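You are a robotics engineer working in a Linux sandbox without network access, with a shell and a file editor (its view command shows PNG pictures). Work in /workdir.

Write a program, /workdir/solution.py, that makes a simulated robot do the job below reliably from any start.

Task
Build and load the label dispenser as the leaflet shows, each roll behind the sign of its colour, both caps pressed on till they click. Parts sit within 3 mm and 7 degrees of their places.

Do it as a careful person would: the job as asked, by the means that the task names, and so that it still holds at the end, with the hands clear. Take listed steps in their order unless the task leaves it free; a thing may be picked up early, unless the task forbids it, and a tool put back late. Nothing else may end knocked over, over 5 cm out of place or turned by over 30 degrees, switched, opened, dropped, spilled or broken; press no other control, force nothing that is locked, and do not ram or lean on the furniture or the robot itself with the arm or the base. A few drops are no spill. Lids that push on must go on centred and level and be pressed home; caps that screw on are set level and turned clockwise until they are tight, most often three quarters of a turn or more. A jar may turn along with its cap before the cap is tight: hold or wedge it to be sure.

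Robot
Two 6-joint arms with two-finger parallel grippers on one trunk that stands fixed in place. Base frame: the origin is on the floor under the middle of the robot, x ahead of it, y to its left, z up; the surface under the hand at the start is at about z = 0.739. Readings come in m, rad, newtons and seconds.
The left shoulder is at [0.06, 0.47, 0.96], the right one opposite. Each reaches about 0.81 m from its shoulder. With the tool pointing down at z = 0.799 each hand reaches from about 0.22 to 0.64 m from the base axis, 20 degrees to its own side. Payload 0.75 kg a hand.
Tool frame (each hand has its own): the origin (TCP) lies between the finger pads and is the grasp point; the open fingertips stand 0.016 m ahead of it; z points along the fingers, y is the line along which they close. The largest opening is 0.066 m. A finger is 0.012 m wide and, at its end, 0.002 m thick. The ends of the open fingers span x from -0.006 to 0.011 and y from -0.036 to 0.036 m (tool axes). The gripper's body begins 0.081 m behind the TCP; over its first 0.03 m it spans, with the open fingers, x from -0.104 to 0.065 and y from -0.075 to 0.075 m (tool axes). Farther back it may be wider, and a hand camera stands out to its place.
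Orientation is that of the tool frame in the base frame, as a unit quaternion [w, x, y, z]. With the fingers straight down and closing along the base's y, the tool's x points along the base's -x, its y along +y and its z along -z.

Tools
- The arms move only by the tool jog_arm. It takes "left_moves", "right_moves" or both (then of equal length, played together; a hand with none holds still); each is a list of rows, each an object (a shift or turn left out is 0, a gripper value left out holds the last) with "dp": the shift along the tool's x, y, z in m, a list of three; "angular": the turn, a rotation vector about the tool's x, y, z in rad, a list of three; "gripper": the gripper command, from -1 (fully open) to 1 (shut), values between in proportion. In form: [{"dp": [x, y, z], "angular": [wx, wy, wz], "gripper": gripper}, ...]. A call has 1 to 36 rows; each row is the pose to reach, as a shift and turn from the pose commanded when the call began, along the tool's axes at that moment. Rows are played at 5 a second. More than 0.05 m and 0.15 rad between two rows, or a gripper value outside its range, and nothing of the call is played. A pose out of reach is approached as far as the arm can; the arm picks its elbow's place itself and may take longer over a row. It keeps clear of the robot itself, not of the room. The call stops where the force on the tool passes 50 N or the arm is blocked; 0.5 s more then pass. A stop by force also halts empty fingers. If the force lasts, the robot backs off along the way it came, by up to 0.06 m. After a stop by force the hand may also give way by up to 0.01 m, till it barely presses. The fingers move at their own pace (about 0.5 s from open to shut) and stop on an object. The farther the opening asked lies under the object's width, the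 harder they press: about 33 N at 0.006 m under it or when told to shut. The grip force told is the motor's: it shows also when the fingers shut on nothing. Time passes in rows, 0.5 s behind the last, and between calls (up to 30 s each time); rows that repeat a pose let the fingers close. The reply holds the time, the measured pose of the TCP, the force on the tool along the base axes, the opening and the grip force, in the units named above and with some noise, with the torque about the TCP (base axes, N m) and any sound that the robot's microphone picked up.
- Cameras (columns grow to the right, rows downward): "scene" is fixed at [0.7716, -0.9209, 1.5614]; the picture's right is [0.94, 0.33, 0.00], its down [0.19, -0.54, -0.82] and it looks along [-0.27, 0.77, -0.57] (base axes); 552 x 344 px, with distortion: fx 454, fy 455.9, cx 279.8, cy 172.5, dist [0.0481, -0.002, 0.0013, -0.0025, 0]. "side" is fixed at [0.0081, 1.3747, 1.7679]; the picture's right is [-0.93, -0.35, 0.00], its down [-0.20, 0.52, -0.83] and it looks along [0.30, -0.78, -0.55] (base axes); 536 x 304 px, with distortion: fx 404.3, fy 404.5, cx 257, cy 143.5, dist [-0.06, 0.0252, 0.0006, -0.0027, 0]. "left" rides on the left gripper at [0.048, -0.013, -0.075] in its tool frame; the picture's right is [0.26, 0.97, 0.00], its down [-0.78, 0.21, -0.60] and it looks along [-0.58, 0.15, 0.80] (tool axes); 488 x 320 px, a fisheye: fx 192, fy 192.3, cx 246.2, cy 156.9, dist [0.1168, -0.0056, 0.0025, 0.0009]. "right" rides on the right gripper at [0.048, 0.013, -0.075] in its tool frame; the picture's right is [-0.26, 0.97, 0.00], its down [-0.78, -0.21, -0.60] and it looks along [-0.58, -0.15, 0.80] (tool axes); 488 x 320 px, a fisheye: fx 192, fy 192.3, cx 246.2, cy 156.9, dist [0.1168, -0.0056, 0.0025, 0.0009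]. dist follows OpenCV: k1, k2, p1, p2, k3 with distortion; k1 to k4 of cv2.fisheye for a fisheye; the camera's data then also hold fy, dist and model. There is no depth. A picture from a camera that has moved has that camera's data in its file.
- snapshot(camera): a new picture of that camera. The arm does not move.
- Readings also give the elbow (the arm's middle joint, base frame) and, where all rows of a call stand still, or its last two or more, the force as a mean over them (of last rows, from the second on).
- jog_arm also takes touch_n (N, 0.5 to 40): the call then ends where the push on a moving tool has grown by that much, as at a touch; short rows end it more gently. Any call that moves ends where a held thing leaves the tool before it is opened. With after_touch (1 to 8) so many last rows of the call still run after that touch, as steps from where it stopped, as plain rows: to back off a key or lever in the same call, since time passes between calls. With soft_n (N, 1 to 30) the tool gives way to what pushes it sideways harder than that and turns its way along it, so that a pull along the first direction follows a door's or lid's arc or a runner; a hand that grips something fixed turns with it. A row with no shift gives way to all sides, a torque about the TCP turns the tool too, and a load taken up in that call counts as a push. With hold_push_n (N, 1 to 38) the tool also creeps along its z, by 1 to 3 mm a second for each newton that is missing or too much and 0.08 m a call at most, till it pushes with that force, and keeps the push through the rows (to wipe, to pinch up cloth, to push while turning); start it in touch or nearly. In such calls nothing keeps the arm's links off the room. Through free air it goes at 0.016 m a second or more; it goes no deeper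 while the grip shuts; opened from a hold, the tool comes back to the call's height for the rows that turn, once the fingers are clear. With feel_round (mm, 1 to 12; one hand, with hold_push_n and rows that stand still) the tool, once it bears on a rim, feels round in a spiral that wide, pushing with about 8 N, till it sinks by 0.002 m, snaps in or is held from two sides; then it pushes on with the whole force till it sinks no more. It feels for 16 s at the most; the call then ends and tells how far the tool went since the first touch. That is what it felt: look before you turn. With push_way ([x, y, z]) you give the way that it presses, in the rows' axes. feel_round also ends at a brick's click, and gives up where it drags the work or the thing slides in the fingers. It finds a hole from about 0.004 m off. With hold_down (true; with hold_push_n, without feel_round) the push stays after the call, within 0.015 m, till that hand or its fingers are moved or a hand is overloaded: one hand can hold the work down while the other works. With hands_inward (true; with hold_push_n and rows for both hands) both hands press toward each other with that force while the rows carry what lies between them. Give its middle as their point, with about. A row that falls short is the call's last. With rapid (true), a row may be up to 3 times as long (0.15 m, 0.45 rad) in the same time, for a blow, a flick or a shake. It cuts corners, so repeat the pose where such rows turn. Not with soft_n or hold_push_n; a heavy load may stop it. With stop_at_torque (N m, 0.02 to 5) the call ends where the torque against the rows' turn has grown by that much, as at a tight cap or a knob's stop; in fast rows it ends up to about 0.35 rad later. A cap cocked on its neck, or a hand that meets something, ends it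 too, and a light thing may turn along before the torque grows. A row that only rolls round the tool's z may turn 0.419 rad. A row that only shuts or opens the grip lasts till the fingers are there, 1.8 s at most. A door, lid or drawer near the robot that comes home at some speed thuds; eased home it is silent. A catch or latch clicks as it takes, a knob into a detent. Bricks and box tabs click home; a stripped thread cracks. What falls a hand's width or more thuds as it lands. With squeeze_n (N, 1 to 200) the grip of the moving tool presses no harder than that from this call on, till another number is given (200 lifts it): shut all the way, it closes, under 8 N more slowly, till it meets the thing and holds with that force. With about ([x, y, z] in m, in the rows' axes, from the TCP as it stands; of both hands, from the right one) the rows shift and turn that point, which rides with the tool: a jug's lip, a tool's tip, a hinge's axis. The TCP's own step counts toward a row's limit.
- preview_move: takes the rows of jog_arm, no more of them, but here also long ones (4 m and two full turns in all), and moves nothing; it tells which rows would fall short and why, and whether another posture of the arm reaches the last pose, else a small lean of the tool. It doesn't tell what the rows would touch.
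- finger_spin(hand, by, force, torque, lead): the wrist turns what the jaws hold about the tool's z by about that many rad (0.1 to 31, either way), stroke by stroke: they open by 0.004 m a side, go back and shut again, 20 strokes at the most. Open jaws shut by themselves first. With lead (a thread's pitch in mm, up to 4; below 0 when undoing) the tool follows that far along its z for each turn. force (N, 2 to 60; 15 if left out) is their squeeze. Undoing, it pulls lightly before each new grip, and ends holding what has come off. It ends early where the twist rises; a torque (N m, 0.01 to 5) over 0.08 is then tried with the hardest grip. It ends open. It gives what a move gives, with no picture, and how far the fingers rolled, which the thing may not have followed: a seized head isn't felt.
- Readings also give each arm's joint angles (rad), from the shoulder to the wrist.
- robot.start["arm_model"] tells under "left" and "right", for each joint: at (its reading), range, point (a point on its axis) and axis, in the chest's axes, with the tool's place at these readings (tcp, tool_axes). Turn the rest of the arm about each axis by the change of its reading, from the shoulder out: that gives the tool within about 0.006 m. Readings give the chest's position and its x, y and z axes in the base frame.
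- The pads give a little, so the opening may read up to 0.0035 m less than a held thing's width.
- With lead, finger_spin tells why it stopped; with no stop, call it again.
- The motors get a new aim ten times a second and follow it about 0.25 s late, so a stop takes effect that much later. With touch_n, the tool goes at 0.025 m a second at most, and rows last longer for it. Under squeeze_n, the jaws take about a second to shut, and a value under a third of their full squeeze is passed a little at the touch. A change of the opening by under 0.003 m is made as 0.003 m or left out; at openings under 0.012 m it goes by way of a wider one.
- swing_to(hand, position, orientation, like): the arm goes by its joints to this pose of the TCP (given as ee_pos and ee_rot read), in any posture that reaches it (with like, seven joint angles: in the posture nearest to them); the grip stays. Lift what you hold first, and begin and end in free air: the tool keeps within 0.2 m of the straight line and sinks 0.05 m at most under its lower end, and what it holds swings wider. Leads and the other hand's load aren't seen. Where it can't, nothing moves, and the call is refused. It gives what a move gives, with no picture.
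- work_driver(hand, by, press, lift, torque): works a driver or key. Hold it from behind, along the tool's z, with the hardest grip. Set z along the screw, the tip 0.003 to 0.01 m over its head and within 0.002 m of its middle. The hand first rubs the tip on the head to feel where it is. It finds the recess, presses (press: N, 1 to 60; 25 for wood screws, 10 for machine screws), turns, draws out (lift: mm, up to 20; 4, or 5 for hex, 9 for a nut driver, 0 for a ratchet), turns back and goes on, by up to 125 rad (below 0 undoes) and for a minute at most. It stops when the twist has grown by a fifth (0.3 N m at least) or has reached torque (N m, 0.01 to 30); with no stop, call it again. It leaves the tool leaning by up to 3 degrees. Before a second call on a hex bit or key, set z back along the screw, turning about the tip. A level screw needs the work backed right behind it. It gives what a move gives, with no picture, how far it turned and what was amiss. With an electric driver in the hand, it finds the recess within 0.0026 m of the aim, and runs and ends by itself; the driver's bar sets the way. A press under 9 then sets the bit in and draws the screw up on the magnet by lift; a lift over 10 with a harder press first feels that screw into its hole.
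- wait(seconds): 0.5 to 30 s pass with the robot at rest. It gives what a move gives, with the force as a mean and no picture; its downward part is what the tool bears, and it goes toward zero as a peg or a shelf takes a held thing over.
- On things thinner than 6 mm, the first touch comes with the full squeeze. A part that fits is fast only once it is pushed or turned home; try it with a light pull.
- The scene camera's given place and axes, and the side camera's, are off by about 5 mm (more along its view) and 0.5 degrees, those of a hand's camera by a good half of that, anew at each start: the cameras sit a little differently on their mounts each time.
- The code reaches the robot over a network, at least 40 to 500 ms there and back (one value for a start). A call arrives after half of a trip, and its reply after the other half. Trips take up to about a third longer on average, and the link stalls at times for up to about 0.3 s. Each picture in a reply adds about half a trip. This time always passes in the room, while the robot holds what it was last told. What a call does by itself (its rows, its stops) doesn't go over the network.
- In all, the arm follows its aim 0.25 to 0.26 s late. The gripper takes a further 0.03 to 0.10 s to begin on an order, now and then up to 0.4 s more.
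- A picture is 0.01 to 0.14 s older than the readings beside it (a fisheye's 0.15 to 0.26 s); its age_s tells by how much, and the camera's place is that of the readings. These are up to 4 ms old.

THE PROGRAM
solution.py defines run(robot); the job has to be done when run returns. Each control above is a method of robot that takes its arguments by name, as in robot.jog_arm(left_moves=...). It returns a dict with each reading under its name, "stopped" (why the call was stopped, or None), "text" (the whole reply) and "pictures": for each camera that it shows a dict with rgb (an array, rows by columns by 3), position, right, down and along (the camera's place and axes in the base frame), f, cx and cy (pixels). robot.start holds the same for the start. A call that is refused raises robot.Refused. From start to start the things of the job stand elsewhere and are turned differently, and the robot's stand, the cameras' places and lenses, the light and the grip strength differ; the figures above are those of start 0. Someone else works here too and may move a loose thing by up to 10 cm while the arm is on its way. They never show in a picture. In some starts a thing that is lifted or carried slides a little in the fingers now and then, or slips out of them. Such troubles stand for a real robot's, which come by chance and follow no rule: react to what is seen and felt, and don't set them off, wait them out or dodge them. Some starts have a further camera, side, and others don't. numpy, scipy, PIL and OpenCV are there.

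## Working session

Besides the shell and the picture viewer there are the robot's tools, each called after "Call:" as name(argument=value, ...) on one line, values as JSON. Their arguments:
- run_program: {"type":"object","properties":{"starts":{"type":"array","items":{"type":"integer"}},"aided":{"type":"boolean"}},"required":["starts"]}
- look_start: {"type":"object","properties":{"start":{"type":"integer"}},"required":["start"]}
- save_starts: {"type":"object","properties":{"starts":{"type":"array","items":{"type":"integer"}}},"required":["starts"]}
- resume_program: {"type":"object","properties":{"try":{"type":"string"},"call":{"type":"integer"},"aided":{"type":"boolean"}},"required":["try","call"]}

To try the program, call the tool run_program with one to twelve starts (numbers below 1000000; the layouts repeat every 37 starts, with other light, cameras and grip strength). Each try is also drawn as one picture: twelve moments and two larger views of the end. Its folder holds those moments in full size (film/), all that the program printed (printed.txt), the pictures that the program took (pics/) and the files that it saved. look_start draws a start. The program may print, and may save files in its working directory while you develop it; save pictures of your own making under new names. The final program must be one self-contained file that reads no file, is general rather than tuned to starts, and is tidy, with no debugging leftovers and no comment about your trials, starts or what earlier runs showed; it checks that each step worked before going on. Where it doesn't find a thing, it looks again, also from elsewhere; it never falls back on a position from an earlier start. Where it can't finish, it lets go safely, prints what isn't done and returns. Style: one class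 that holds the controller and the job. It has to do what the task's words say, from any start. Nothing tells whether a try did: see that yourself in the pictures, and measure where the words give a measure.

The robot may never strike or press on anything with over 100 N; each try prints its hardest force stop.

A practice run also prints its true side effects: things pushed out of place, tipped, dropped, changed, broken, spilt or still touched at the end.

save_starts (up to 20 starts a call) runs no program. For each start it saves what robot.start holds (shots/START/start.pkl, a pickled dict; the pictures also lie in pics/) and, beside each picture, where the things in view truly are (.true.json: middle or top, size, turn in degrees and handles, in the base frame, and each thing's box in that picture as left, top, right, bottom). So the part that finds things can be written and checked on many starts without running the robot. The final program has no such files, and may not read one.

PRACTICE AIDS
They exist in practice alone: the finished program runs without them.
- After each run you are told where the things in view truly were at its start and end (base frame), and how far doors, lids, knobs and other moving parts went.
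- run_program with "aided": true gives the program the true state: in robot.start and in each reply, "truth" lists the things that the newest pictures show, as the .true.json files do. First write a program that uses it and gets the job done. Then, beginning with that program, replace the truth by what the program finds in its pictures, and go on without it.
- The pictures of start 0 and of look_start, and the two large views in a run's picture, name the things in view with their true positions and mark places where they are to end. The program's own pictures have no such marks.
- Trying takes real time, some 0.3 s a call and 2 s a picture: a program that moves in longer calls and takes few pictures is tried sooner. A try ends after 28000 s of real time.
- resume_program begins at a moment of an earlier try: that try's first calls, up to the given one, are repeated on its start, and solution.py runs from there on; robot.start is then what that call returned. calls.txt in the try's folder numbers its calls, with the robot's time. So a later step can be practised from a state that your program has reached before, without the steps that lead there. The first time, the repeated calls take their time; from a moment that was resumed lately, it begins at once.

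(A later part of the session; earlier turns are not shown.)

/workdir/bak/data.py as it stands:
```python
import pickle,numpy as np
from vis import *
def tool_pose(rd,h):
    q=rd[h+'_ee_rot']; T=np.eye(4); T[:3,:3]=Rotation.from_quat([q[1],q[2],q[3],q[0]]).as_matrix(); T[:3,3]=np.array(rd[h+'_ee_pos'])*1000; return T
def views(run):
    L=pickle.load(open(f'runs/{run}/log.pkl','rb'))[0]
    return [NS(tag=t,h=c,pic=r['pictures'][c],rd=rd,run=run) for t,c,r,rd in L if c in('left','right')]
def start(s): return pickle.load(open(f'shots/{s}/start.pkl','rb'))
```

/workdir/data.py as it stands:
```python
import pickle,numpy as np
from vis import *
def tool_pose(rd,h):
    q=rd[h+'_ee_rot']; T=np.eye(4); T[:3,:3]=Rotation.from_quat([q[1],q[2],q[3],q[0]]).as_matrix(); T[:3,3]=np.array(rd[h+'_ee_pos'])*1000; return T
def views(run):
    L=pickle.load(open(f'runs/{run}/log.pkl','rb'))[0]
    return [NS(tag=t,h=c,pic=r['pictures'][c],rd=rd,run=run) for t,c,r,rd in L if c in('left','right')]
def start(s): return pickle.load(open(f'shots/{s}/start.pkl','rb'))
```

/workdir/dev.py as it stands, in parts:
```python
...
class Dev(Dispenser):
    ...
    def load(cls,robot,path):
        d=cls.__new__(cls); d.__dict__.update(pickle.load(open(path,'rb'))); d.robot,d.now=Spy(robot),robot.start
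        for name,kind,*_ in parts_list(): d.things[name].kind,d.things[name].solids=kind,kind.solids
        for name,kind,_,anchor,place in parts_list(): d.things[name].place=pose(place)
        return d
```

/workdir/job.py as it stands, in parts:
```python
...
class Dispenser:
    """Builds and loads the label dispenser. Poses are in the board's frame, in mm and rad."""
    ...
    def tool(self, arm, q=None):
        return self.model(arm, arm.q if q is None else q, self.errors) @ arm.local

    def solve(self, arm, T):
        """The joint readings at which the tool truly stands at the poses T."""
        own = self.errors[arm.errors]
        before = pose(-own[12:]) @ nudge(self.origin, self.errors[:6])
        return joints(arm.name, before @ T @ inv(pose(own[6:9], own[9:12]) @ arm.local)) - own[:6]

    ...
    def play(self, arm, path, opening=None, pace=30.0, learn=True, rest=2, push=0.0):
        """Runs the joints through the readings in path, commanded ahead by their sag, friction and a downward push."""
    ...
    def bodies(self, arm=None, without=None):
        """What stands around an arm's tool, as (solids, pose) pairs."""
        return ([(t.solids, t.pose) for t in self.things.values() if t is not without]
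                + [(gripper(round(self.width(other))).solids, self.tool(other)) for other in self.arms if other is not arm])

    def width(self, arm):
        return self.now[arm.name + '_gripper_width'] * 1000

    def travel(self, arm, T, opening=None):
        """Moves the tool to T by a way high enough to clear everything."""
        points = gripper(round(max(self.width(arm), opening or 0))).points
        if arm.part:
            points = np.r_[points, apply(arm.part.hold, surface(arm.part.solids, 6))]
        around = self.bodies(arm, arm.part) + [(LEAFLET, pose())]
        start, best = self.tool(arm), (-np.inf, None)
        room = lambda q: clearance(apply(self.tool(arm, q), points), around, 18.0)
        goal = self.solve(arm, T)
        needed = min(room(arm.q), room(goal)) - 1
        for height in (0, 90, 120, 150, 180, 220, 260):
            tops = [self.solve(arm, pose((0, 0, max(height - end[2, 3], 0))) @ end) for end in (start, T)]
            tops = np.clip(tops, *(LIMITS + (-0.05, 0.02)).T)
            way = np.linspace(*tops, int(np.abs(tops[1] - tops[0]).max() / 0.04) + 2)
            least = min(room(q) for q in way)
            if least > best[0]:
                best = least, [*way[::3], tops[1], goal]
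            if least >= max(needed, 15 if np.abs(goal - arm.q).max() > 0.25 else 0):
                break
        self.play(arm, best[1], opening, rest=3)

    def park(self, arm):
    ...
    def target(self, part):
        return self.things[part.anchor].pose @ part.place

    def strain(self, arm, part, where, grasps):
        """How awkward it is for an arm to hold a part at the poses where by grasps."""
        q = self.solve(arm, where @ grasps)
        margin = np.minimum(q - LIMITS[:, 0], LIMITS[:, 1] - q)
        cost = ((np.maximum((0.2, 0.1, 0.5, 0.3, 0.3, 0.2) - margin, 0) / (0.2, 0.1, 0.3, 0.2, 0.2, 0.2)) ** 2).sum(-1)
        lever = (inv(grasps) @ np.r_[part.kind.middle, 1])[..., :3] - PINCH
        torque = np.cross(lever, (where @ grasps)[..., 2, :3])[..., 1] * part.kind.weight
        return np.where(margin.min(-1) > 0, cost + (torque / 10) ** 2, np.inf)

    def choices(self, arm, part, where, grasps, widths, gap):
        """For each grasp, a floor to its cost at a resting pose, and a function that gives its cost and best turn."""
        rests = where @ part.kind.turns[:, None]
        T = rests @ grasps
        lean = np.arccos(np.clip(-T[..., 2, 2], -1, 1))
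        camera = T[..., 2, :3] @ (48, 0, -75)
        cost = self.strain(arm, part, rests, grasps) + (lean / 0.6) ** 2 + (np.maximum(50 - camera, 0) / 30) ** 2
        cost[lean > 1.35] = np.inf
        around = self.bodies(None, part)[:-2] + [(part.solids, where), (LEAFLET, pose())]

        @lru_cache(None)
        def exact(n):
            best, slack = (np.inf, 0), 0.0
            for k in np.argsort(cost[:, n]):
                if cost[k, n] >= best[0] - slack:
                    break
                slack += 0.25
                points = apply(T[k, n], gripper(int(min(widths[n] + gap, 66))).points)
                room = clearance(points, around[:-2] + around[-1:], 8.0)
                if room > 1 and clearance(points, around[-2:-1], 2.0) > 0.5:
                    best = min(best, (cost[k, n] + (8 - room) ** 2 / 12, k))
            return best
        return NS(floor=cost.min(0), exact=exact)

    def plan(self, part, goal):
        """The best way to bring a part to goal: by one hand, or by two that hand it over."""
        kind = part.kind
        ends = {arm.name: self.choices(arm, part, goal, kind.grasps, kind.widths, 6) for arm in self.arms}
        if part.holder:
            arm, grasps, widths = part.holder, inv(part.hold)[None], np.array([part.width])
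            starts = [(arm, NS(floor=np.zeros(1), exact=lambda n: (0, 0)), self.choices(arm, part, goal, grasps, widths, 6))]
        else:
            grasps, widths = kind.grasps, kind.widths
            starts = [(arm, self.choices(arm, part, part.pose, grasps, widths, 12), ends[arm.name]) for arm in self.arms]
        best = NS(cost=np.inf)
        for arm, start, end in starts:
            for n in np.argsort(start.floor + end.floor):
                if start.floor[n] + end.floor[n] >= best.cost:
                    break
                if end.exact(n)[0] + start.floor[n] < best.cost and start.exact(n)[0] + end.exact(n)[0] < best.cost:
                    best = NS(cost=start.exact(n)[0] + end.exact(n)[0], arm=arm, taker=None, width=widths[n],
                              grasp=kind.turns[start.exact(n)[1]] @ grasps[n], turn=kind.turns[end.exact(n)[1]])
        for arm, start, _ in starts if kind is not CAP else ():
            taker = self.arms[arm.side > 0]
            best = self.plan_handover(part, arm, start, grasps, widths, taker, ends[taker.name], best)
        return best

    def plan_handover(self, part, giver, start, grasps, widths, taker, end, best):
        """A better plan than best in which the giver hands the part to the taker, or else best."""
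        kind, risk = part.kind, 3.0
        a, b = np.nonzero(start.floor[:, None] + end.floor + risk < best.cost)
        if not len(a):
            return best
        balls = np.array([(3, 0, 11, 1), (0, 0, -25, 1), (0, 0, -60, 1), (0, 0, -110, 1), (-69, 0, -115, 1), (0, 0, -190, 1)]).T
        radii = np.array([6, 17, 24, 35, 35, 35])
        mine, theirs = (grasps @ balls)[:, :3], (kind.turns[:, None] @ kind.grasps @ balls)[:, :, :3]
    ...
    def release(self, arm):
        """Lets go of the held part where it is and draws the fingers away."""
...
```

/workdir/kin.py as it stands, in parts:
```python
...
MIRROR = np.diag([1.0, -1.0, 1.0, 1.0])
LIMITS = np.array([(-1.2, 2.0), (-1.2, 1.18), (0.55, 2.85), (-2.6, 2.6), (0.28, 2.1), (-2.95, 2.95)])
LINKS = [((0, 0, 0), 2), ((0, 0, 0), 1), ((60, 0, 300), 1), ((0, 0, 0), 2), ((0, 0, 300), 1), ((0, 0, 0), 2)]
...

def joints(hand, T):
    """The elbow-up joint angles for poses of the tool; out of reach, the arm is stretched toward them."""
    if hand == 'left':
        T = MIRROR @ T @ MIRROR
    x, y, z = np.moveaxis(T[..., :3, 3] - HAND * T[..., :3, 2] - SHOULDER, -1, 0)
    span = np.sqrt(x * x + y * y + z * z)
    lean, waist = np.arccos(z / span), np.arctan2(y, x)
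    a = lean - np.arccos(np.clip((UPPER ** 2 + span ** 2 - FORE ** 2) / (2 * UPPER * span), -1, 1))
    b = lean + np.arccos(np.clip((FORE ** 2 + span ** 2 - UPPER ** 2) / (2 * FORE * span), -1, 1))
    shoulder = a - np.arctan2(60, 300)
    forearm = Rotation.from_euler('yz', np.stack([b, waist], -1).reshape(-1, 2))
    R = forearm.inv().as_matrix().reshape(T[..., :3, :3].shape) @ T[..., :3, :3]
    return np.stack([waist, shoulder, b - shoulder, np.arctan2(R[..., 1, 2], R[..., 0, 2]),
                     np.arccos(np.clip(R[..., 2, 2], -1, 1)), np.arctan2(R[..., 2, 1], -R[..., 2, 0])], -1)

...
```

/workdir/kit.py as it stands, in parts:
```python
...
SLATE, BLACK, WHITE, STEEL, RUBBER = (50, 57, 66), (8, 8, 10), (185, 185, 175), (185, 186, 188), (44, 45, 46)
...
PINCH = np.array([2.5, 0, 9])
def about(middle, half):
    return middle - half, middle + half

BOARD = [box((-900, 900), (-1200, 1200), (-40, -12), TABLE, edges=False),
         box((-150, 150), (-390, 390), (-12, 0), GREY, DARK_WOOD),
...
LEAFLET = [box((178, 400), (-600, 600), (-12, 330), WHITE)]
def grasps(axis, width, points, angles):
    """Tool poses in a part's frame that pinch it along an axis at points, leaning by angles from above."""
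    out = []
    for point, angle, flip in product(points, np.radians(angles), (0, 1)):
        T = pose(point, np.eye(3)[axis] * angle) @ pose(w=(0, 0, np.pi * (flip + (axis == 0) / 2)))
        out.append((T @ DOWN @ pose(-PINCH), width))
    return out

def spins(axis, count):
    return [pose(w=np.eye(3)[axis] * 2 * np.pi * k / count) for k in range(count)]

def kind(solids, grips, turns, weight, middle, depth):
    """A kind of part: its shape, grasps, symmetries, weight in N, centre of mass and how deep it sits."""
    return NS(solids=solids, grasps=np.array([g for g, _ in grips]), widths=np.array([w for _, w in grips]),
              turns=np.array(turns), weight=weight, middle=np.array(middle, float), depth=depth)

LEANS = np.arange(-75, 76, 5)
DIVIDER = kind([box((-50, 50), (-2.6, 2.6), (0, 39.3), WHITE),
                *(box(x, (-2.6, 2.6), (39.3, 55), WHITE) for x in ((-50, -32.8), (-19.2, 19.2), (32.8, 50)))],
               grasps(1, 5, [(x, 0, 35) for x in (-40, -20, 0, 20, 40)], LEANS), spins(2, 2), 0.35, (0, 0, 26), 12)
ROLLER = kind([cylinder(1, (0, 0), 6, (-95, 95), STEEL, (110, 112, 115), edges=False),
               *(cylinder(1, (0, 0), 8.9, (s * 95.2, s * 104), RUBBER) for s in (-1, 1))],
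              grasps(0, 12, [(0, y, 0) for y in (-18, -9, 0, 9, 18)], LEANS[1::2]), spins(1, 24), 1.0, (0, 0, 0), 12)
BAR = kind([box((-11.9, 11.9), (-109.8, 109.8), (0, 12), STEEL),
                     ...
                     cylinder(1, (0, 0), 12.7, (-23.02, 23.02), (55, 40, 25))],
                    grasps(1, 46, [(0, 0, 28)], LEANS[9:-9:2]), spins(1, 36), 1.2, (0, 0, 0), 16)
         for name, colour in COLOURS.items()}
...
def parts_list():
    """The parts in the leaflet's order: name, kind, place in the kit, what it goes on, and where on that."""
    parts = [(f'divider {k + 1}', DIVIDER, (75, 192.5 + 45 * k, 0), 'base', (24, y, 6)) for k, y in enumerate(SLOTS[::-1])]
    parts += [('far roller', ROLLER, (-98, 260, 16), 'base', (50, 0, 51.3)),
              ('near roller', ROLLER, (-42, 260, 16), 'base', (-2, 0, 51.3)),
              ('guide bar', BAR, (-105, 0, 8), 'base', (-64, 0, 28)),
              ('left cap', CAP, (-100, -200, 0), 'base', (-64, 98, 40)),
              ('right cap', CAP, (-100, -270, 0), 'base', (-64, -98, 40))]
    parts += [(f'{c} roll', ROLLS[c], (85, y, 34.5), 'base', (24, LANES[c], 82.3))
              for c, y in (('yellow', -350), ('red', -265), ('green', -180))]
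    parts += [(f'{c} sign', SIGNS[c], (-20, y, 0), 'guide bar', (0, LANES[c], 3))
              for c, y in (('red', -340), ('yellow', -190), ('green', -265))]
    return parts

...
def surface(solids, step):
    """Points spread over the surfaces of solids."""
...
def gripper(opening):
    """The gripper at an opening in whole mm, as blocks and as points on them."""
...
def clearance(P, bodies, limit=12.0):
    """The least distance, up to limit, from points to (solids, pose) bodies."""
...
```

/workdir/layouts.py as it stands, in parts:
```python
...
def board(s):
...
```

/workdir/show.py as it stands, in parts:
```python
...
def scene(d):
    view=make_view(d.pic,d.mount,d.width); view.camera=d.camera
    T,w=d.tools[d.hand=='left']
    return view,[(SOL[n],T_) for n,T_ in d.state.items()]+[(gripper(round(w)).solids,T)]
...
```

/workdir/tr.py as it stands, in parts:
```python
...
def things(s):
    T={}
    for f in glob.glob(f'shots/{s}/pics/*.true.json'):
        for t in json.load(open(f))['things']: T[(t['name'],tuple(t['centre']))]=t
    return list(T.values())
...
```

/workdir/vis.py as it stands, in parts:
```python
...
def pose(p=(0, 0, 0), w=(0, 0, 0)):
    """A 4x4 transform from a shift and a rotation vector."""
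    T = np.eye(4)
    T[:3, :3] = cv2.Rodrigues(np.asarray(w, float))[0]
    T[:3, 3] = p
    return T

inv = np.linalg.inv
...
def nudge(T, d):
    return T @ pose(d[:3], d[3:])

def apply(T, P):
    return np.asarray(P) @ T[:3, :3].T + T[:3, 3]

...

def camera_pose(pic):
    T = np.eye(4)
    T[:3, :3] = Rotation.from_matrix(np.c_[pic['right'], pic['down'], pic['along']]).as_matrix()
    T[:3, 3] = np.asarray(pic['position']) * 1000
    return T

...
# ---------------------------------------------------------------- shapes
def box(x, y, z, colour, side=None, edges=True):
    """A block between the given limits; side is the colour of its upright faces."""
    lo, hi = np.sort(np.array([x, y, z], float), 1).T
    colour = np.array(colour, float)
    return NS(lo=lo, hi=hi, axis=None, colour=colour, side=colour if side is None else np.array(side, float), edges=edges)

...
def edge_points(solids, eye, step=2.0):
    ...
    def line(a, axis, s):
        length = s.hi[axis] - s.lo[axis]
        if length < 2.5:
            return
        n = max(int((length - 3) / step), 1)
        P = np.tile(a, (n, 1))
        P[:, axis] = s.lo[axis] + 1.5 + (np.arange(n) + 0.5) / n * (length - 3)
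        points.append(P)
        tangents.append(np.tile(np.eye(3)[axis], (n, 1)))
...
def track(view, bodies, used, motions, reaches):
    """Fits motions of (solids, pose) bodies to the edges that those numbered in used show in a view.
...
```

View /workdir/v/a.png

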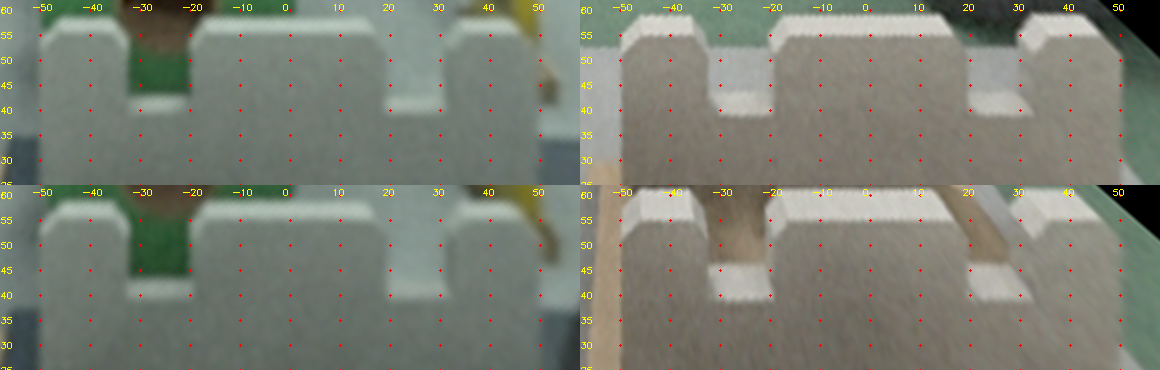

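View /workdir/start0/pics/000_scene.png

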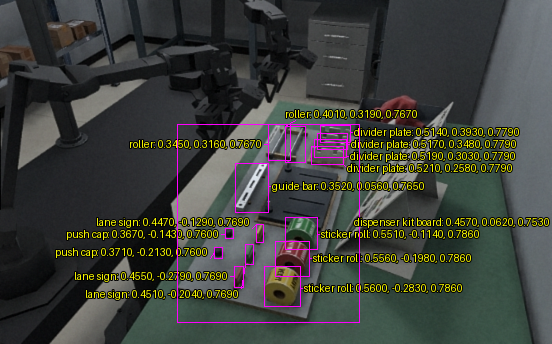

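```bash
cd /workdir && python -c "
from data import *
s=start(0); m=s['arm_model']['right']
print([ (j.get('range')) for j in m['joints']] if 'joints' in m else m.keys())
"; cat layouts.py; grep -h -e 'TEXT' runs/01*/printed.txt | cut -d' ' -f2- | cut -c1-120 | sort | uniq -c | sort -rn | head; python - <<'E'
import pickle,glob
d=pickle.load(open('/workdir/runs/013_start1/view020.pkl','rb'))
for t in d['truth'][:3]: print(t)
E
du -sh runs; df -h /workdir | tail -1
```

```text
dict_keys(['at', 'range', 'point', 'axis', 'slides', 'tcp', 'tool_axes'])
from tr import *
def board(s):
    T=things(s)
    D=np.array([t['centre'] for t in T if t['name']=='divider plate']).mean(0)
    S=np.array([t['centre'] for t in T if t['name']=='lane sign']).mean(0)
    g=[t for t in T if t['name']=='guide bar'][0]
    a=np.arctan2(*(D-S)[[1,0]])-np.arctan2(525,95)
    R=np.array([[np.cos(a),-np.sin(a)],[np.sin(a),np.cos(a)]])
    c=((D[:2]-R@[0.075,0.26])+(S[:2]-R@[-0.02,-0.265])+np.array(g['centre'][:2])-R@[-0.105,0])/3
    return np.array([c[0],c[1],g['foot_top_z'][0]-0.008]),a
if __name__=='__main__':
  SL=np.array([0.06,0.47]); SR=np.array([0.06,-0.47])
  print('s   x     y    yaw | L: rack0 rack3 | roller | slot L: 0..3 | slot R 0..3 | rodmid L R | bar L R | barpl L R| posts R | rolls R | signs R')
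  for s in range(37):
    c,a=board(s); R=np.array([[np.cos(a),-np.sin(a)],[np.sin(a),np.cos(a)]])
    def d(S,*P): return ' '.join('%3d'%(1000*np.linalg.norm(c[:2]+R@np.array(p)/1000-S)) for p in P)
    sl=[(70,87),(70,29),(70,-29),(70,-87)]
    print('%2d %.3f %6.3f %4.1f'%(s,c[0],c[1],np.degrees(a)),'|',d(SL,(75,192),(75,327)),'|',d(SL,(-42,260)),'|',d(SL,*sl),'|',d(SR,*sl),'|',d(SL,(98,0)),d(SR,(98,0)),'|',d(SL,(-105,0)),d(SR,(-105,0)),'|',d(SL,(-20,0)),d(SR,(-20,0)),'|',d(SR,(-20,98)),'|',d(SR,(85,-180)),'|',d(SR,(-20,-190)))
     33 TEXT left joints allow a turn about the tool's z of: [3.665, -2.269]
     14 TEXT left joints allow a turn about the tool's z of: [5.411, -0.524]
     12 TEXT left joints allow a turn about the tool's z of: [0.698, -5.236]
     11 TEXT left joints allow a turn about the tool's z of: [5.585, -0.524]
      9 TEXT left joints allow a turn about the tool's z of: [2.618, -3.491]
      9 TEXT left joints allow a turn about the tool's z of: [1.396, -4.712]
      8 TEXT left joints allow a turn about the tool's z of: [0.873, -5.061]
      8 TEXT heard: snap
      6 TEXT left joints allow a turn about the tool's z of: [5.585, -0.349]
      6 TEXT left joints allow a turn about the tool's z of: [1.92, -4.014]
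{'name': 'divider plate', 'centre': [0.486, 0.271, 0.774], 'size': [0.005, 0.1, 0.055], 'yaw': -95.0, 'tilt': 0, 'foot_top_z': [0.747, 0.802]}
{'name': 'divider plate', 'centre': [0.482, 0.226, 0.774], 'size': [0.005, 0.1, 0.055], 'yaw': -95.0, 'tilt': 0, 'foot_top_z': [0.747, 0.802]}
{'name': 'divider plate', 'centre': [0.443, -0.086, 0.819], 'size': [0.005, 0.1, 0.055], 'yaw': -95.0, 'tilt': 1, 'foot_top_z': [0.791, 0.847]}
304M	runs
/dev/vda        252G  1.8G   80G   3% /
```

```bash
cd /workdir && python -c "
from data import *
s=start(0); m=s['arm_model']['right']
print(m['range'])
"; python - <<'E'
import pickle,glob,sys
sys.path.insert(0,'/workdir')
from job import *
np.set_printoptions(suppress=True,precision=2)
Q=[]
for f in glob.glob('/workdir/runs/013_*/view*.pkl'):
    d=pickle.load(open(f,'rb'))
    T=d['origin']@d['tools'][d['hand']=='right'][0]
    Q.append(joints(d['hand'],T))
Q=np.array(Q); print(Q.min(0),Q.max(0))
E
ls runs/ runs/013_start1 | head -40; sed -n 1,12p runs/013_start1/calls.txt | cut -c1-250
```

```text
[[-3.05433, 3.05433], [-1.81514, 1.22173], [0.0, 0.0], [0.03491, 3.10669], [-3.05433, 3.05433], [-1.8326, 2.19911], [-3.05433, 3.05433]]
[ 0.14 -0.06  0.53 -1.65  0.22 -2.9 ] [1.18 1.1  2.43 2.25 1.86 2.88]
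runs/:
004_start1
005_start8
006_start5
007_start3
008_start0
009_start5
010_start0
011_start0
012_start0
013_start1
013_start2
013_start3
013_start6

runs/013_start1:
calls.txt
film
film.png
pics
printed.txt
solution.py
state_0.pkl
state_1.pkl
state_10.pkl
state_11.pkl
state_12.pkl
state_13.pkl
state_14.pkl
state_2.pkl
state_3.pkl
state_4.pkl
state_5.pkl
state_6.pkl
state_7.pkl
state_8.pkl
state_9.pkl
view001.pkl
view002.pkl
view003.pkl
1 1.5 s snapshot
2 2.2 s snapshot
3 2.9 s snapshot
4 4.3 s swing_to
5 5.1 s swing_to
6 10.6 s jog_arm
7 14.8 s jog_arm
8 19.5 s jog_arm
9 19.5 s snapshot
10 23.8 s jog_arm
11 23.8 s snapshot
12 29.9 s jog_arm
```

```bash
cd /workdir && cp *.py bak/ && python - <<'E'
import re
def sub(f,a,b,n=1):
    s=open(f).read(); assert a in s,(f,a); open(f,'w').write(s.replace(a,b) if n==0 else s.replace(a,b,n))
sub('kin.py',"LIMITS = np.array([(-1.2, 2.0), (-1.2, 1.18), (0.55, 2.85), (-2.6, 2.6), (0.28, 2.1), (-2.95, 2.95)])","LIMITS = np.array([(-1.2, 2.0), (-1.2, 1.21), (0.42, 2.95), (-2.7, 2.7), (0.18, 2.17), (-3.02, 3.02)])")
sub('kin.py','''def joints(hand, T):
    """The elbow-up joint angles for poses of the tool; out of reach, the arm is stretched toward them."""''','''def joints(hand, T, reach=np.inf):
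    """The elbow-up joint angles for poses of the tool; where the wrist lies beyond reach, the arm points toward it."""''')
sub('kin.py',"    a = lean - np.arccos","    span = np.minimum(span, reach)\n    a = lean - np.arccos")
sub('job.py',"def solve(self, arm, T):","def solve(self, arm, T, reach=602.5):")
sub('job.py',"@ arm.local)) - own[:6]","@ arm.local), reach) - own[:6]")
sub('job.py',"q = self.solve(arm, where @ grasps)","q = self.solve(arm, where @ grasps, np.inf)")
sub('job.py',"        cost = ((np.maximum((0.2, 0.1, 0.5, 0.3, 0.3, 0.2) - margin, 0) / (0.2, 0.1, 0.3, 0.2, 0.2, 0.2)) ** 2).sum(-1)\n",
"        cost = (2.5 * shortfall(margin, (0.2, 0.12, 0.6, 0.4, 0.4, 0.25)) + 12 * shortfall(margin, (0.05, 0.025, 0.13, 0.1, 0.1, 0.08))).sum(-1)\n")
sub('job.py',"(np.maximum(50 - camera, 0) / 30) ** 2","3 * shortfall(camera, 50)")
sub('job.py',"""if room > 1 and clearance(points, around[-2:-1], 2.0) > 0.5:
                    best = min(best, (cost[k, n] + (8 - room) ** 2 / 12, k))""","""if room > -1 and clearance(points, around[-2:-1], 2.0) > 0.5:
                    best = min(best, (cost[k, n] + 5 * shortfall(room, 8) + 6 * shortfall(room, 1.5), k))""")
sub('job.py',"""        kind = part.kind
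        ends = {""","""        kind, goal = part.kind, pose((0, 0, part.kind.drop)) @ goal
        ends = {""")
sub('vis.py',"def camera_pose(pic):",'''def shortfall(value, wanted):
    """A cost that rises from 0 to 1 as value falls from wanted to 0."""
    return np.maximum(1 - value / np.asarray(wanted), 0) ** 2

def camera_pose(pic):''')
sub('vis.py',"side=None, edges=True","side=None, edges='xyz'",0)
sub('vis.py','side is the colour of its upright faces."""','side is the colour of its upright faces, edges names those that are true."""')
sub('vis.py',"if length < 2.5:","if length < 2.5 or 'xyz'[axis] not in s.edges:")
sub('kit.py',"edges=False","edges=''",0)
sub('kit.py','''def kind(solids, grips, turns, weight, middle, depth):
    """A kind of part: its shape, grasps, symmetries, weight in N, centre of mass and how deep it sits."""''','''def kind(solids, grips, turns, weight, middle, depth, drop=0):
    """A kind of part: shape, grasps, symmetries, weight in N, centre of mass, depth of its seat, height of release."""''')
sub('kit.py',"depth=depth)","depth=depth, drop=drop)")
sub('kit.py','''                *(box(x, (-2.6, 2.6), (39.3, 55), WHITE) for x in ((-50, -32.8), (-19.2, 19.2), (32.8, 50)))],
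               grasps(1, 5, [(x, 0, 35) for x in (-40, -20, 0, 20, 40)], LEANS), spins(2, 2), 0.35, (0, 0, 26), 12)''',
'''                *(box(about(x, half - bevel), (-2.6, 2.6), (39.3, 51 + bevel), WHITE, edges=edges)
                  for x, half in ((-41.3, 8.7), (0, 19.5), (41.3, 8.7)) for bevel, edges in ((0, 'z'), (4, 'xy')))],
               grasps(1, 5, [(x, 0, z) for x, z in ((-42, 45), (-40, 33), (-20, 33), (0, 38), (20, 33), (40, 33), (42, 45))], LEANS),
               spins(2, 2), 0.35, (0, 0, 26), 12)''')
sub('kit.py',"spins(1, 24), 1.0, (0, 0, 0), 12)","spins(1, 24), 1.0, (0, 0, 0), 16, 6)")
sub('kit.py',"(('yellow', -350), ('red', -265), ('green', -180))","(('red', -265), ('yellow', -350), ('green', -180))")
E
cat > t_all.py <<'E'
from job import *
from data import start
from layouts import board
import time,sys
from multiprocessing import Pool
def one(s):
    d=Dispenser(NS(start=start(s%37))); c,a=board(s%37)
    if s>=100:
        r=np.random.default_rng(s); c=np.array([r.choice([.375,.555,.555]),r.uniform(-.15,.11),r.uniform(.74,.765)]); a=r.uniform(-.13,.13)
    d.origin=pose(c*1000,(0,0,a)); o=f'{s:3d} {c[0]*1000:.0f} {c[1]*1000:4.0f} {c[2]*1000:.0f} {np.degrees(a):2.0f} |'; t=time.time()
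    for p in d.parts:
        pl=d.plan(p,d.target(p)); o+=f' {pl.cost:.0f}'+(' ' if pl.cost==np.inf else 'H' if pl.taker else pl.arm.name[0]); p.pose=d.target(p)
    return c[0],o+f' {time.time()-t:.0f}s'
for _,o in sorted(Pool(2).map(one,[int(v) for v in sys.argv[1:]] or range(37))): print(o)
E
python t_all.py 0 1 2 3 4 6 18 19 27 29 32 36 100 101 102 103 104 105 106 107 108 109
```

```text
101 375  -57 760  1 | 9H 9H 1l 0l 2l 1l 0r 3r 3r 1r 3r 2r 0r 0r 0r 9s
105 375  108 742  0 | 0l 0l 0l 0l 1l 0l 0l 4l 2r 4H 7H 5r 5r 1l 0r 11s
107 375  -26 753  3 | 9H 3l 0l 0l 1l 1l 0r 4r 3r 2r 3r 2r 0r 0r 0r 9s
108 375   14 743 -2 | 5l 1l 0l 0l 1l 0l 0l 6r 3r 4H 4r 2r 1r 0r 0r 10s
  1 383  -49 747 -5 | 9H 5l 1l 0l 2l 1l 0r 4r 3r 1r 3r 2r 0r 0r 0r 10s
  3 395  -63 756 -4 | 9H 9H 2l 0l 3l 1l 0r 4r 3r 1r 3r 2r 0r 0r 0r 10s
  0 457   62 751  3 | 6l 1l 0l 0l 1l 0l 0l 7l 3r 5H 9H 6r 6r 2r 1r 8s
 36 469  -73 762 -4 | 9H 9H 7l 2l 16l 3l 0r 5r 2r 3r 4r 3r 1r 0r 0r 13s
  2 495  -12 745  3 | 9H 7H 4l 1l 4l 2l 2r 7r 2r 6H 8r 4r 3r 1r 0r 8s
  4 502 -105 745 -3 | 6H 9H 8H 7H 20r 10l 0r 5r 2r 2r 4r 3r 1r 0r 0r 12s
 18 511  -82 744 -4 | 6H 9H 7H 6l inf  7l 1r 6r 2r 3r 5r 3r 1r 0r 0r 13s
 19 529  -59 749 -4 | 6H 6H 7H 5l 33H 5l 2r 7r 2r 8r 7r 4r 2r 1r 0r 10s
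  6 531   15 762 -0 | 7H 8H 4l 1l 5l 2l 4l 9r 3r 6H 13r 8r 9H 3r 1r 8s
 29 534   30 762  5 | 7H 8H 3l 1l 3l 1l 3l 11r 4r 6H 14H 9r 9H 3r 2r 7s
 27 538    3 747  3 | 7H 7H 6l 2l 7l 2l 5l 8r 3r 7H 12r 8r 9H 2r 1r 8s
 32 551  -30 743 -2 | 6H 7H 14l 5l 29H 4l 5r 8r 3r 8H 10r 6r 6r 2r 1r 10s
100 555    5 747 -7 | 7H 10H 8l 3l 30H 2l 6r 18r 4r 7H 16H 8r 9H 3r 1r 10s
102 555    2 761 -3 | 7H 8H 7l 3l 19l 3l 6r 11r 4r 7H 17H 8r 9H 3r 1r 8s
103 555  -92 745  5 | 7H 6H 7H 8H 26H 39H 2r 6r 2r 5r 6r 5r 2r 0r 0r 13s
104 555   30 745 -6 | 7H 12l 5l 2l 7l 2l 6l 14l 4r 6H 14H 11r 9H 5r 2r 6s
106 555 -139 743 -1 | 8H 7H 7H 7H 19r inf  1r 5r 2r 3r 5r 4r 1r 0r 0r 14s
109 555   69 759 -3 | 9H 7l 2l 1l 3l 1l 3l 8l 5r 6H 12H 17H 9H 9H 3r 7s
```

```bash
cd /workdir && cat > ed.py <<'E'
def sub(f,a,b,n=1):
    s=open(f).read(); assert a in s,(f,a); open(f,'w').write(s.replace(a,b) if n==0 else s.replace(a,b,n))
def put(f,name,text):
    """replaces the def called name"""
    import re
    s=open(f).read(); m=re.search(r'^( *)def '+name+r'\(.*?(?=^\n(?:\1(?:def|#|@)|\S)|\Z)',s,re.S|re.M); assert m,name
    open(f,'w').write(s[:m.start()]+text.strip('\n')+'\n'+s[m.end():])
E
python - <<'E'
from ed import *
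sub('kit.py',"LEANS[9:-9:2]","LEANS[1::2]")
sub('kit.py',"(('red', -265), ('yellow', -350), ('green', -180))","(('yellow', -350), ('red', -265), ('green', -180))")
E
cat > t_why.py <<'E'
from job import *
from data import start
from layouts import board
import sys
np.set_printoptions(suppress=True,precision=2,linewidth=200)
for s in map(int,sys.argv[2:]):
    d=Dispenser(NS(start=start(s%37))); c,a=board(s%37)
    if s>=100:
        r=np.random.default_rng(s); c=np.array([r.choice([.375,.555,.555]),r.uniform(-.15,.11),r.uniform(.74,.765)]); a=r.uniform(-.13,.13)
    d.origin=pose(c*1000,(0,0,a))
    def info(arm,p,where,g,gap):
        T=where@g; lever=(inv(g)@np.r_[p.kind.middle,1])[:3]-PINCH
        room=clearance(apply(T,gripper(int(min(p.kind.widths[0]+gap,66))).points),d.bodies(None,p)[:-2])
        return f"{arm.name[0]} q{d.solve(arm,T)[[1,2,3,4,5]]} lean {np.degrees(np.arccos(-T[2,2])):.0f} cam {T[2,:3]@(48,0,-75):.0f} tq {np.cross(lever,T[2,:3])[1]*p.kind.weight:.0f} room {room:.0f}"
    for p in d.parts:
        goal=pose((0,0,p.kind.drop))@d.target(p)
        if sys.argv[1] in p.name:
            pl=d.plan(p,d.target(p)); print(s,p.name,round(pl.cost,1))
            if pl.cost<np.inf:
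                print('   pick',info(pl.arm,p,p.pose,pl.grasp,12))
                if pl.taker:
                    print('   give',info(pl.arm,p,pl.meeting,pl.grasp,6)); print('   take',info(pl.taker,p,pl.meeting,pl.second,6))
                    p.holder,p.hold,p.width=pl.taker,inv(pl.second),pl.second_width; pl=d.plan(p,d.target(p)); p.holder=None
                if not pl.taker: print('   put ',info(pl.arm,p,goal@pl.turn,pl.grasp if pl.arm is d.arms[0] and 0 else [pl.grasp][0],6) if hasattr(p,'width') else '')
        p.pose=d.target(p)
E
python t_all.py 0 2 6 27 29 32 100 102 104 109 | cut -c1-20,58-
```

```text
  0 457   62 751  3  6r 2r 1r 8s
  2 495  -12 745  3 r 3r 1r 0r 8s
  6 531   15 762 -0 r 9H 3r 1r 9s
 29 534   30 762  5 9r 9H 3r 2r 7s
 27 538    3 747  3 r 9H 2r 1r 8s
 32 551  -30 743 -2  6r 6r 2r 1r 10s
100 555    5 747 -7 H 8r 9H 3r 1r 10s
102 555    2 761 -3 H 8r 9H 3r 1r 9s
104 555   30 745 -6  11r 9H 5r 2r 6s
109 555   69 759 -3 0H 9H 9H 3r 7s
```

```bash
cd /workdir && python - <<'E'
from ed import *
sub('job.py',"for t in self.things.values() if t is not without]","for t in self.things.values() if not (without and t.name == without.name)]")
sub('job.py',"    def plan_handover(self","""    def route(self, part):
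        \"\"\"The plan that brings a part to its place or, if that is hard, to a spare place on the way.\"\"\"
        best = self.plan(part, self.target(part))
        best.anchor, best.place, best.final = part.anchor, part.place, True
        for anchor, place in part.kind.spares if best.cost > 12 else ():
            where = self.things[anchor].pose @ place
            others = [(p.solids, p.pose) for p in self.parts if not p.holder]
            if clearance(apply(where, [part.kind.middle]), others) > 10:
                plan = self.plan(part, where)
                if plan.cost + 6 < best.cost:
                    plan.cost += 6 + self.plan(NS(**{**vars(part), 'pose': where, 'holder': None}), self.target(part)).cost
                    plan.anchor, plan.place, plan.final = anchor, place, False
                    best = min(best, plan, key=lambda p: p.cost)
        return best

    def plan_handover(self""")
sub('kit.py',"depth, drop=0):","depth, drop=0, spares=()):")
sub('kit.py',"depth=depth, drop=drop)","depth=depth, drop=drop, spares=spares)")
sub('kit.py',"(0, 0, 0), 16, 6)","(0, 0, 0), 16, 6,\n              [('base', pose((-2, 0, 51.3))), ('base', pose((-40, 0, 27)))])")
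E
cat > t_all.py <<'E'
from job import *
from data import start
from layouts import board
import time,sys,os
from multiprocessing import Pool
np.set_printoptions(suppress=True,precision=2,linewidth=200)
WHY=os.environ.get('WHY','#')
def one(s):
    d=Dispenser(NS(start=start(s%37))); c,a=board(s%37)
    if s>=100:
        r=np.random.default_rng(s); c=np.array([r.choice([.375,.555,.555]),r.uniform(-.15,.11),r.uniform(.74,.765)]); a=r.uniform(-.13,.13)
    d.origin=pose(c*1000,(0,0,a)); o=f'{s:3d} {c[0]*1000:.0f} {c[1]*1000:4.0f} {c[2]*1000:.0f} {np.degrees(a):2.0f} |'; t=time.time(); more=''
    def info(tag,arm,p,where,g,gap):
        T=where@g; lever=(inv(g)@np.r_[p.kind.middle,1])[:3]-PINCH
        room=clearance(apply(T,gripper(int(min(p.kind.widths[0]+gap,66))).points),d.bodies(None,p)[:-2])
        return f"\n   {tag} {arm.name[0]} q{d.solve(arm,T)[[1,2,3,4,5]]} lean {np.degrees(np.arccos(-T[2,2])):.0f} cam {T[2,:3]@(48,0,-75):.0f} tq {np.cross(lever,T[2,:3])[1]*p.kind.weight:.0f} room {room:.0f}"*(WHY in p.name)
    for p in d.parts:
        o+=' '; first=True
        while WHY=='#' or WHY in p.name:
            pl=d.route(p)
            if first: o+=f'{pl.cost:.0f}'; first=False
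            if pl.cost==np.inf: o+='X'; break
            if not p.holder: more+=info('pick',pl.arm,p,p.pose,pl.grasp,12); p.holder,p.hold,p.width=pl.arm,inv(pl.grasp),pl.width; o+=pl.arm.name[0]
            elif pl.taker:
                more+=info('give',pl.arm,p,pl.meeting,pl.grasp,6)+info('take',pl.taker,p,pl.meeting,pl.second,6)
                p.holder,p.hold,p.width=pl.taker,inv(pl.second),pl.second_width; o+='H'
            else:
                p.pose=d.things[pl.anchor].pose@pl.place@pl.turn; p.holder=None; more+=info('put ',pl.arm,p,pose((0,0,p.kind.drop))@p.pose,pl.grasp,6)
                if pl.final: break
                o+='S'
        p.pose=d.target(p); p.holder=None
    return c[0],o+f' {time.time()-t:.0f}s'+more
for _,o in sorted(Pool(2).map(one,[int(v) for v in sys.argv[1:]] or range(37))): print(o)
E
python t_all.py 4 18 19 29 32 36 100 102 103 106; WHY='yellow roll' python t_all.py 0 6 29 102;  WHY='red roll' python t_all.py 0 6
```

```text
 36 469  -73 762 -4 | 9lH 9lH 7l 2l 10lSr 3l 0r 5r 2r 1r 6r 3r 1r 0r 0r 20s
  4 502 -105 745 -3 | 6lH 9lH 8lH 7lH 17lSr 10l 0r 5r 2r 1r 6r 3r 1r 0r 0r 22s
 18 511  -82 744 -4 | 6lH 9lH 7lH 6l 14lSr 7l 1r 6r 2r 2r 8r 3r 1r 0r 0r 18s
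 19 529  -59 749 -4 | 6lH 6lH 7lH 5l 13lSr 5l 2r 7r 2r 3r 13r 4r 2r 1r 0r 17s
 29 534   30 762  5 | 7lH 8lH 3l 1l 3l 1l 3l 11r 4r 8rH 12rH 9r 9rH 3r 2r 9s
 32 551  -30 743 -2 | 6lH 7lH 14l 5l 16lSr 4l 5r 8r 3r 5r 13rH 6r 6r 2r 1r 21s
100 555    5 747 -7 | 7lH 10lH 8l 3l 30lH 2l 6r 18r 4r 8rH 12rH 8r 9rH 3r 1r 28s
102 555    2 761 -3 | 7lH 8lH 7l 3l 19l 3l 6r 11r 4r 10rH 13rH 8r 9rH 3r 1r 24s
103 555  -92 745  5 | 7lH 6lH 7lH 8lH 26lHSr 39lH 2r 6r 2r 3r 10r 5r 2r 0r 0r 50s
106 555 -139 743 -1 | 8lH 7lH 7lH 7lH 17r 74rSr 1r 5r 2r 2r 8r 4r 1r 0r 0r 44s
  0 457   62 751  3 |          5rH      0s
   pick r q[ 0.66  1.39 -0.07  0.92  0.36] lean 10 cam 66 tq -6 room 12
   give r q[0.55 1.91 1.84 1.31 2.16] lean 88 cam 6 tq 2 room 12
   take l q[0.88 1.25 1.41 1.75 2.51] lean 88 cam 6 tq 1 room 12
   put  l q[ 0.87  0.88 -0.29  1.18 -2.19] lean 20 cam 87 tq 0 room 12
  6 531   15 762 -0 |          8rH      0s
   pick r q[ 0.77  1.16 -0.05  1.05  0.28] lean 10 cam 66 tq -6 room 12
   give r q[ 0.53  1.58  1.3   1.32 -0.5 ] lean 69 cam 26 tq -0 room 12
   take l q[ 0.77  1.61  1.65  1.65 -1.14] lean 96 cam -24 tq -4 room 12
   put  l q[ 1.07  0.65 -0.81  0.95 -1.93] lean 50 cam 85 tq 0 room 12
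 29 534   30 762  5 |          8rH      0s
   pick r q[ 0.8   1.12 -0.09  0.88  0.25] lean 20 cam 54 tq 0 room 12
   give r q[0.52 1.96 1.92 1.29 2.16] lean 89 cam 2 tq 1 room 12
   take l q[0.81 1.36 1.49 1.66 2.51] lean 89 cam 2 tq 0 room 12
   put  l q[ 1.05  0.7  -0.84  0.99 -1.85] lean 50 cam 85 tq 0 room 12
102 555    2 761 -3 |          10rH      0s
   pick r q[ 0.78  1.13 -0.05  1.06 -2.84] lean 10 cam 82 tq -0 room 12
   give r q[ 0.55  1.88  1.83  1.31 -0.93] lean 88 cam 0 tq -2 room 12
   take l q[0.87 1.24 1.43 1.74 2.55] lean 88 cam 4 tq 0 room 12
   put  l q[ 1.15  0.61 -1.04  0.85 -1.79] lean 60 cam 79 tq 6 room 12
  0 457   62 751  3 |           7rH     1s
   pick r q[ 0.9   0.92  0.    1.31 -2.69] lean 0 cam 75 tq 0 room 12
   give r q[ 0.54  2.    1.98  1.3  -1.02] lean 90 cam -0 tq -0 room 12
   take l q[0.84 1.35 1.47 1.72 2.51] lean 90 cam 0 tq 0 room 12
   put  l q[ 0.77  1.03 -0.13  1.22 -2.36] lean 10 cam 82 tq -0 room 2
  6 531   15 762 -0 |           12rH     1s
   pick r q[ 0.88  0.94 -0.08  1.16 -2.71] lean 10 cam 82 tq -0 room 12
   give r q[0.45 2.13 2.22 1.21 2.03] lean 90 cam -1 tq -1 room 12
   take l q[ 0.72  1.55  1.55  1.6  -0.69] lean 90 cam 0 tq 1 room 12
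   put  l q[ 0.97  0.7  -0.39  1.1  -2.29] lean 30 cam 89 tq 6 room 1
```

```bash
cd /workdir && python - <<'E'
from ed import *
put('job.py','travel','''
    def travel(self, arm, T, opening=None):
        """Moves the tool to T: up, across at a height that clears everything, and down."""
        points = gripper(round(max(self.width(arm), opening or 0))).points
        if arm.part:
            points = np.r_[points, apply(arm.part.hold, surface(arm.part.solids, 6))]
        around = self.bodies(arm, arm.part) + [(LEAFLET, pose())]
        room = lambda q: clearance(apply(self.tool(arm, q), points), around, 25.0)
        start, goal, best = self.tool(arm), self.solve(arm, T), (-np.inf, None)
        needed = 25 if np.abs(goal - arm.q).max() > 0.25 else min(room(arm.q), room(goal)) - 1
        for height in (0, 90, 120, 150, 180, 210, 240, 270):
            tops = [self.solve(arm, pose((0, 0, max(height - end[2, 3], 0))) @ end, 600) for end in (start, T)]
            tops = np.clip(tops, *LIMITS.T)
            way = np.linspace(*tops, int(np.abs(tops[1] - tops[0]).max() / 0.04) + 2)
            least = min(room(q) for q in way)
            if least > best[0] + 1:
                best = least, [tops[0], *way[::3], tops[1], tops[1], goal]
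            if least >= needed:
                break
        self.play(arm, best[1], opening, rest=3)
''')
E
cat > bench.py <<'E'
# consistency of the stored sights from disturbed first guesses, and how well a wrong place matches
import sys,collections,time
from show import *
from multiprocessing import Pool
def one(f):
    run=f.split('/')[1]; n=int(f[-7:-4]); d=load(run,n); out=[]; rng=np.random.default_rng(n)
    for name,before,frame,spread in d.sights[-1:]:
        view,bodies=scene(d); k=list(d.state).index(name); S=bodies[k][0]; P=surface(S,30); ends=[]; ms=[]
        T0=d.state[name]; spread=np.array(spread)
        if d.held==name: spread=np.array([2,.3,2,.008,.05,.008])
        elif spread[0]<2: spread=np.array([1.5,1.5,2,.02,.02,.01])
        for j in range(5):
            e=rng.normal(size=6)*spread*(j>0)
            bodies[k]=(S,nudge(frame,e)@inv(frame)@T0)
            if j==4: bodies[k]=(S,pose((13,17,0),(0,0,0))@T0)
            fit=track(view,bodies,[k],[([k],frame,np.diag(spread))],(12,3,2,2))
            T=nudge(frame,fit.twists[0])@inv(frame)@bodies[k][1]
            A=np.array([(0,-100,0),(0,100,0)]) if 'roller' in name else np.array([(0,-23,0),(0,23,0)]) if 'roll' in name else np.array([(0,0,0),(0,0,16)]) if 'cap' in name else P
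            ends.append(apply(T,A)); ms.append((fit.match,fit.seen))
        out.append((name.split()[0] if 'div' in name else name.split()[-1],d.held==name,[np.abs(e-ends[0]).max() for e in ends[1:4]],ms[0],ms[4][0],run[-2:],n))
    return out
if __name__=='__main__':
    t=time.time(); F=sorted(glob.glob('runs/013*/view*.pkl'))[::int(sys.argv[1])]
    R=collections.defaultdict(list)
    for o in Pool(2).map(one,F):
        for r in o: R[r[:2]].append(r[2:])
    for k,v in sorted(R.items()):
        e=np.array([r[0] for r in v]); m=np.array([r[1] for r in v]); w=np.array([r[2] for r in v])
        print(f'{k[0]:8s}{"held" if k[1] else "rest"} n{len(v):3d} err {np.median(e):.2f} >1.5: {(e>1.5).mean():.2f} >3: {(e>3).mean():.2f} match {m[:,0].min():.2f} {np.median(m[:,0]):.2f} seen {m[:,1].min():.0f} {np.median(m[:,1]):.0f} wrong {np.median(w):.2f} {w.max():.2f}',[r[3:] for r in sorted(v,key=lambda r:r[1][0])[:2]])
    print(time.time()-t)
E
export OMP_NUM_THREADS=1; python bench.py 1
```

```text
bar     rest n  9 err 0.66 >1.5: 0.07 >3: 0.04 match 0.91 0.96 seen 162 279 wrong 0.35 0.44 [('t6', 46), ('t6', 45)]
bar     held n 10 err 0.42 >1.5: 0.20 >3: 0.10 match 0.51 0.84 seen 151 250 wrong 0.25 0.31 [('t6', 47), ('t6', 48)]
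cap     rest n 18 err 0.49 >1.5: 0.07 >3: 0.00 match 0.77 0.80 seen 31 43 wrong 0.08 0.21 [('t6', 56), ('t1', 58)]
cap     held n 20 err 0.63 >1.5: 0.15 >3: 0.00 match 0.61 0.74 seen 21 23 wrong 0.11 0.24 [('t1', 63), ('t6', 54)]
divider rest n 62 err 1.68 >1.5: 0.58 >3: 0.24 match 0.38 0.71 seen 45 76 wrong 0.06 0.52 [('t3', 34), ('t6', 18)]
divider held n 62 err 1.87 >1.5: 0.68 >3: 0.23 match 0.15 0.82 seen 46 77 wrong 0.03 0.35 [('t1', 31), ('t3', 35)]
roll    rest n 30 err 0.27 >1.5: 0.02 >3: 0.02 match 0.38 0.94 seen 63 140 wrong 0.21 0.60 [('t6', 74), ('t6', 84)]
roll    held n 29 err 0.20 >1.5: 0.08 >3: 0.06 match 0.11 0.86 seen 41 121 wrong 0.16 0.28 [('t6', 73), ('t6', 72)]
roller  rest n 19 err 2.10 >1.5: 0.75 >3: 0.33 match 0.45 0.85 seen 9 20 wrong 0.16 0.47 [('t2', 44), ('t6', 44)]
roller  held n 18 err 2.31 >1.5: 0.76 >3: 0.31 match 0.65 0.91 seen 4 10 wrong 0.15 0.43 [('t1', 43), ('t3', 49)]
sign    rest n 14 err 1.33 >1.5: 0.43 >3: 0.12 match 0.40 0.58 seen 29 42 wrong 0.19 0.50 [('t3', 100), ('t1', 95)]
sign    held n 12 err 1.26 >1.5: 0.36 >3: 0.14 match 0.46 0.77 seen 19 33 wrong 0.10 0.41 [('t1', 85), ('t3', 90)]
13.47896933555603
```

```bash
cd /workdir && S=1.3 C=2 python show.py 013_start3 28 35 42 49
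```

```text
(no output)
```

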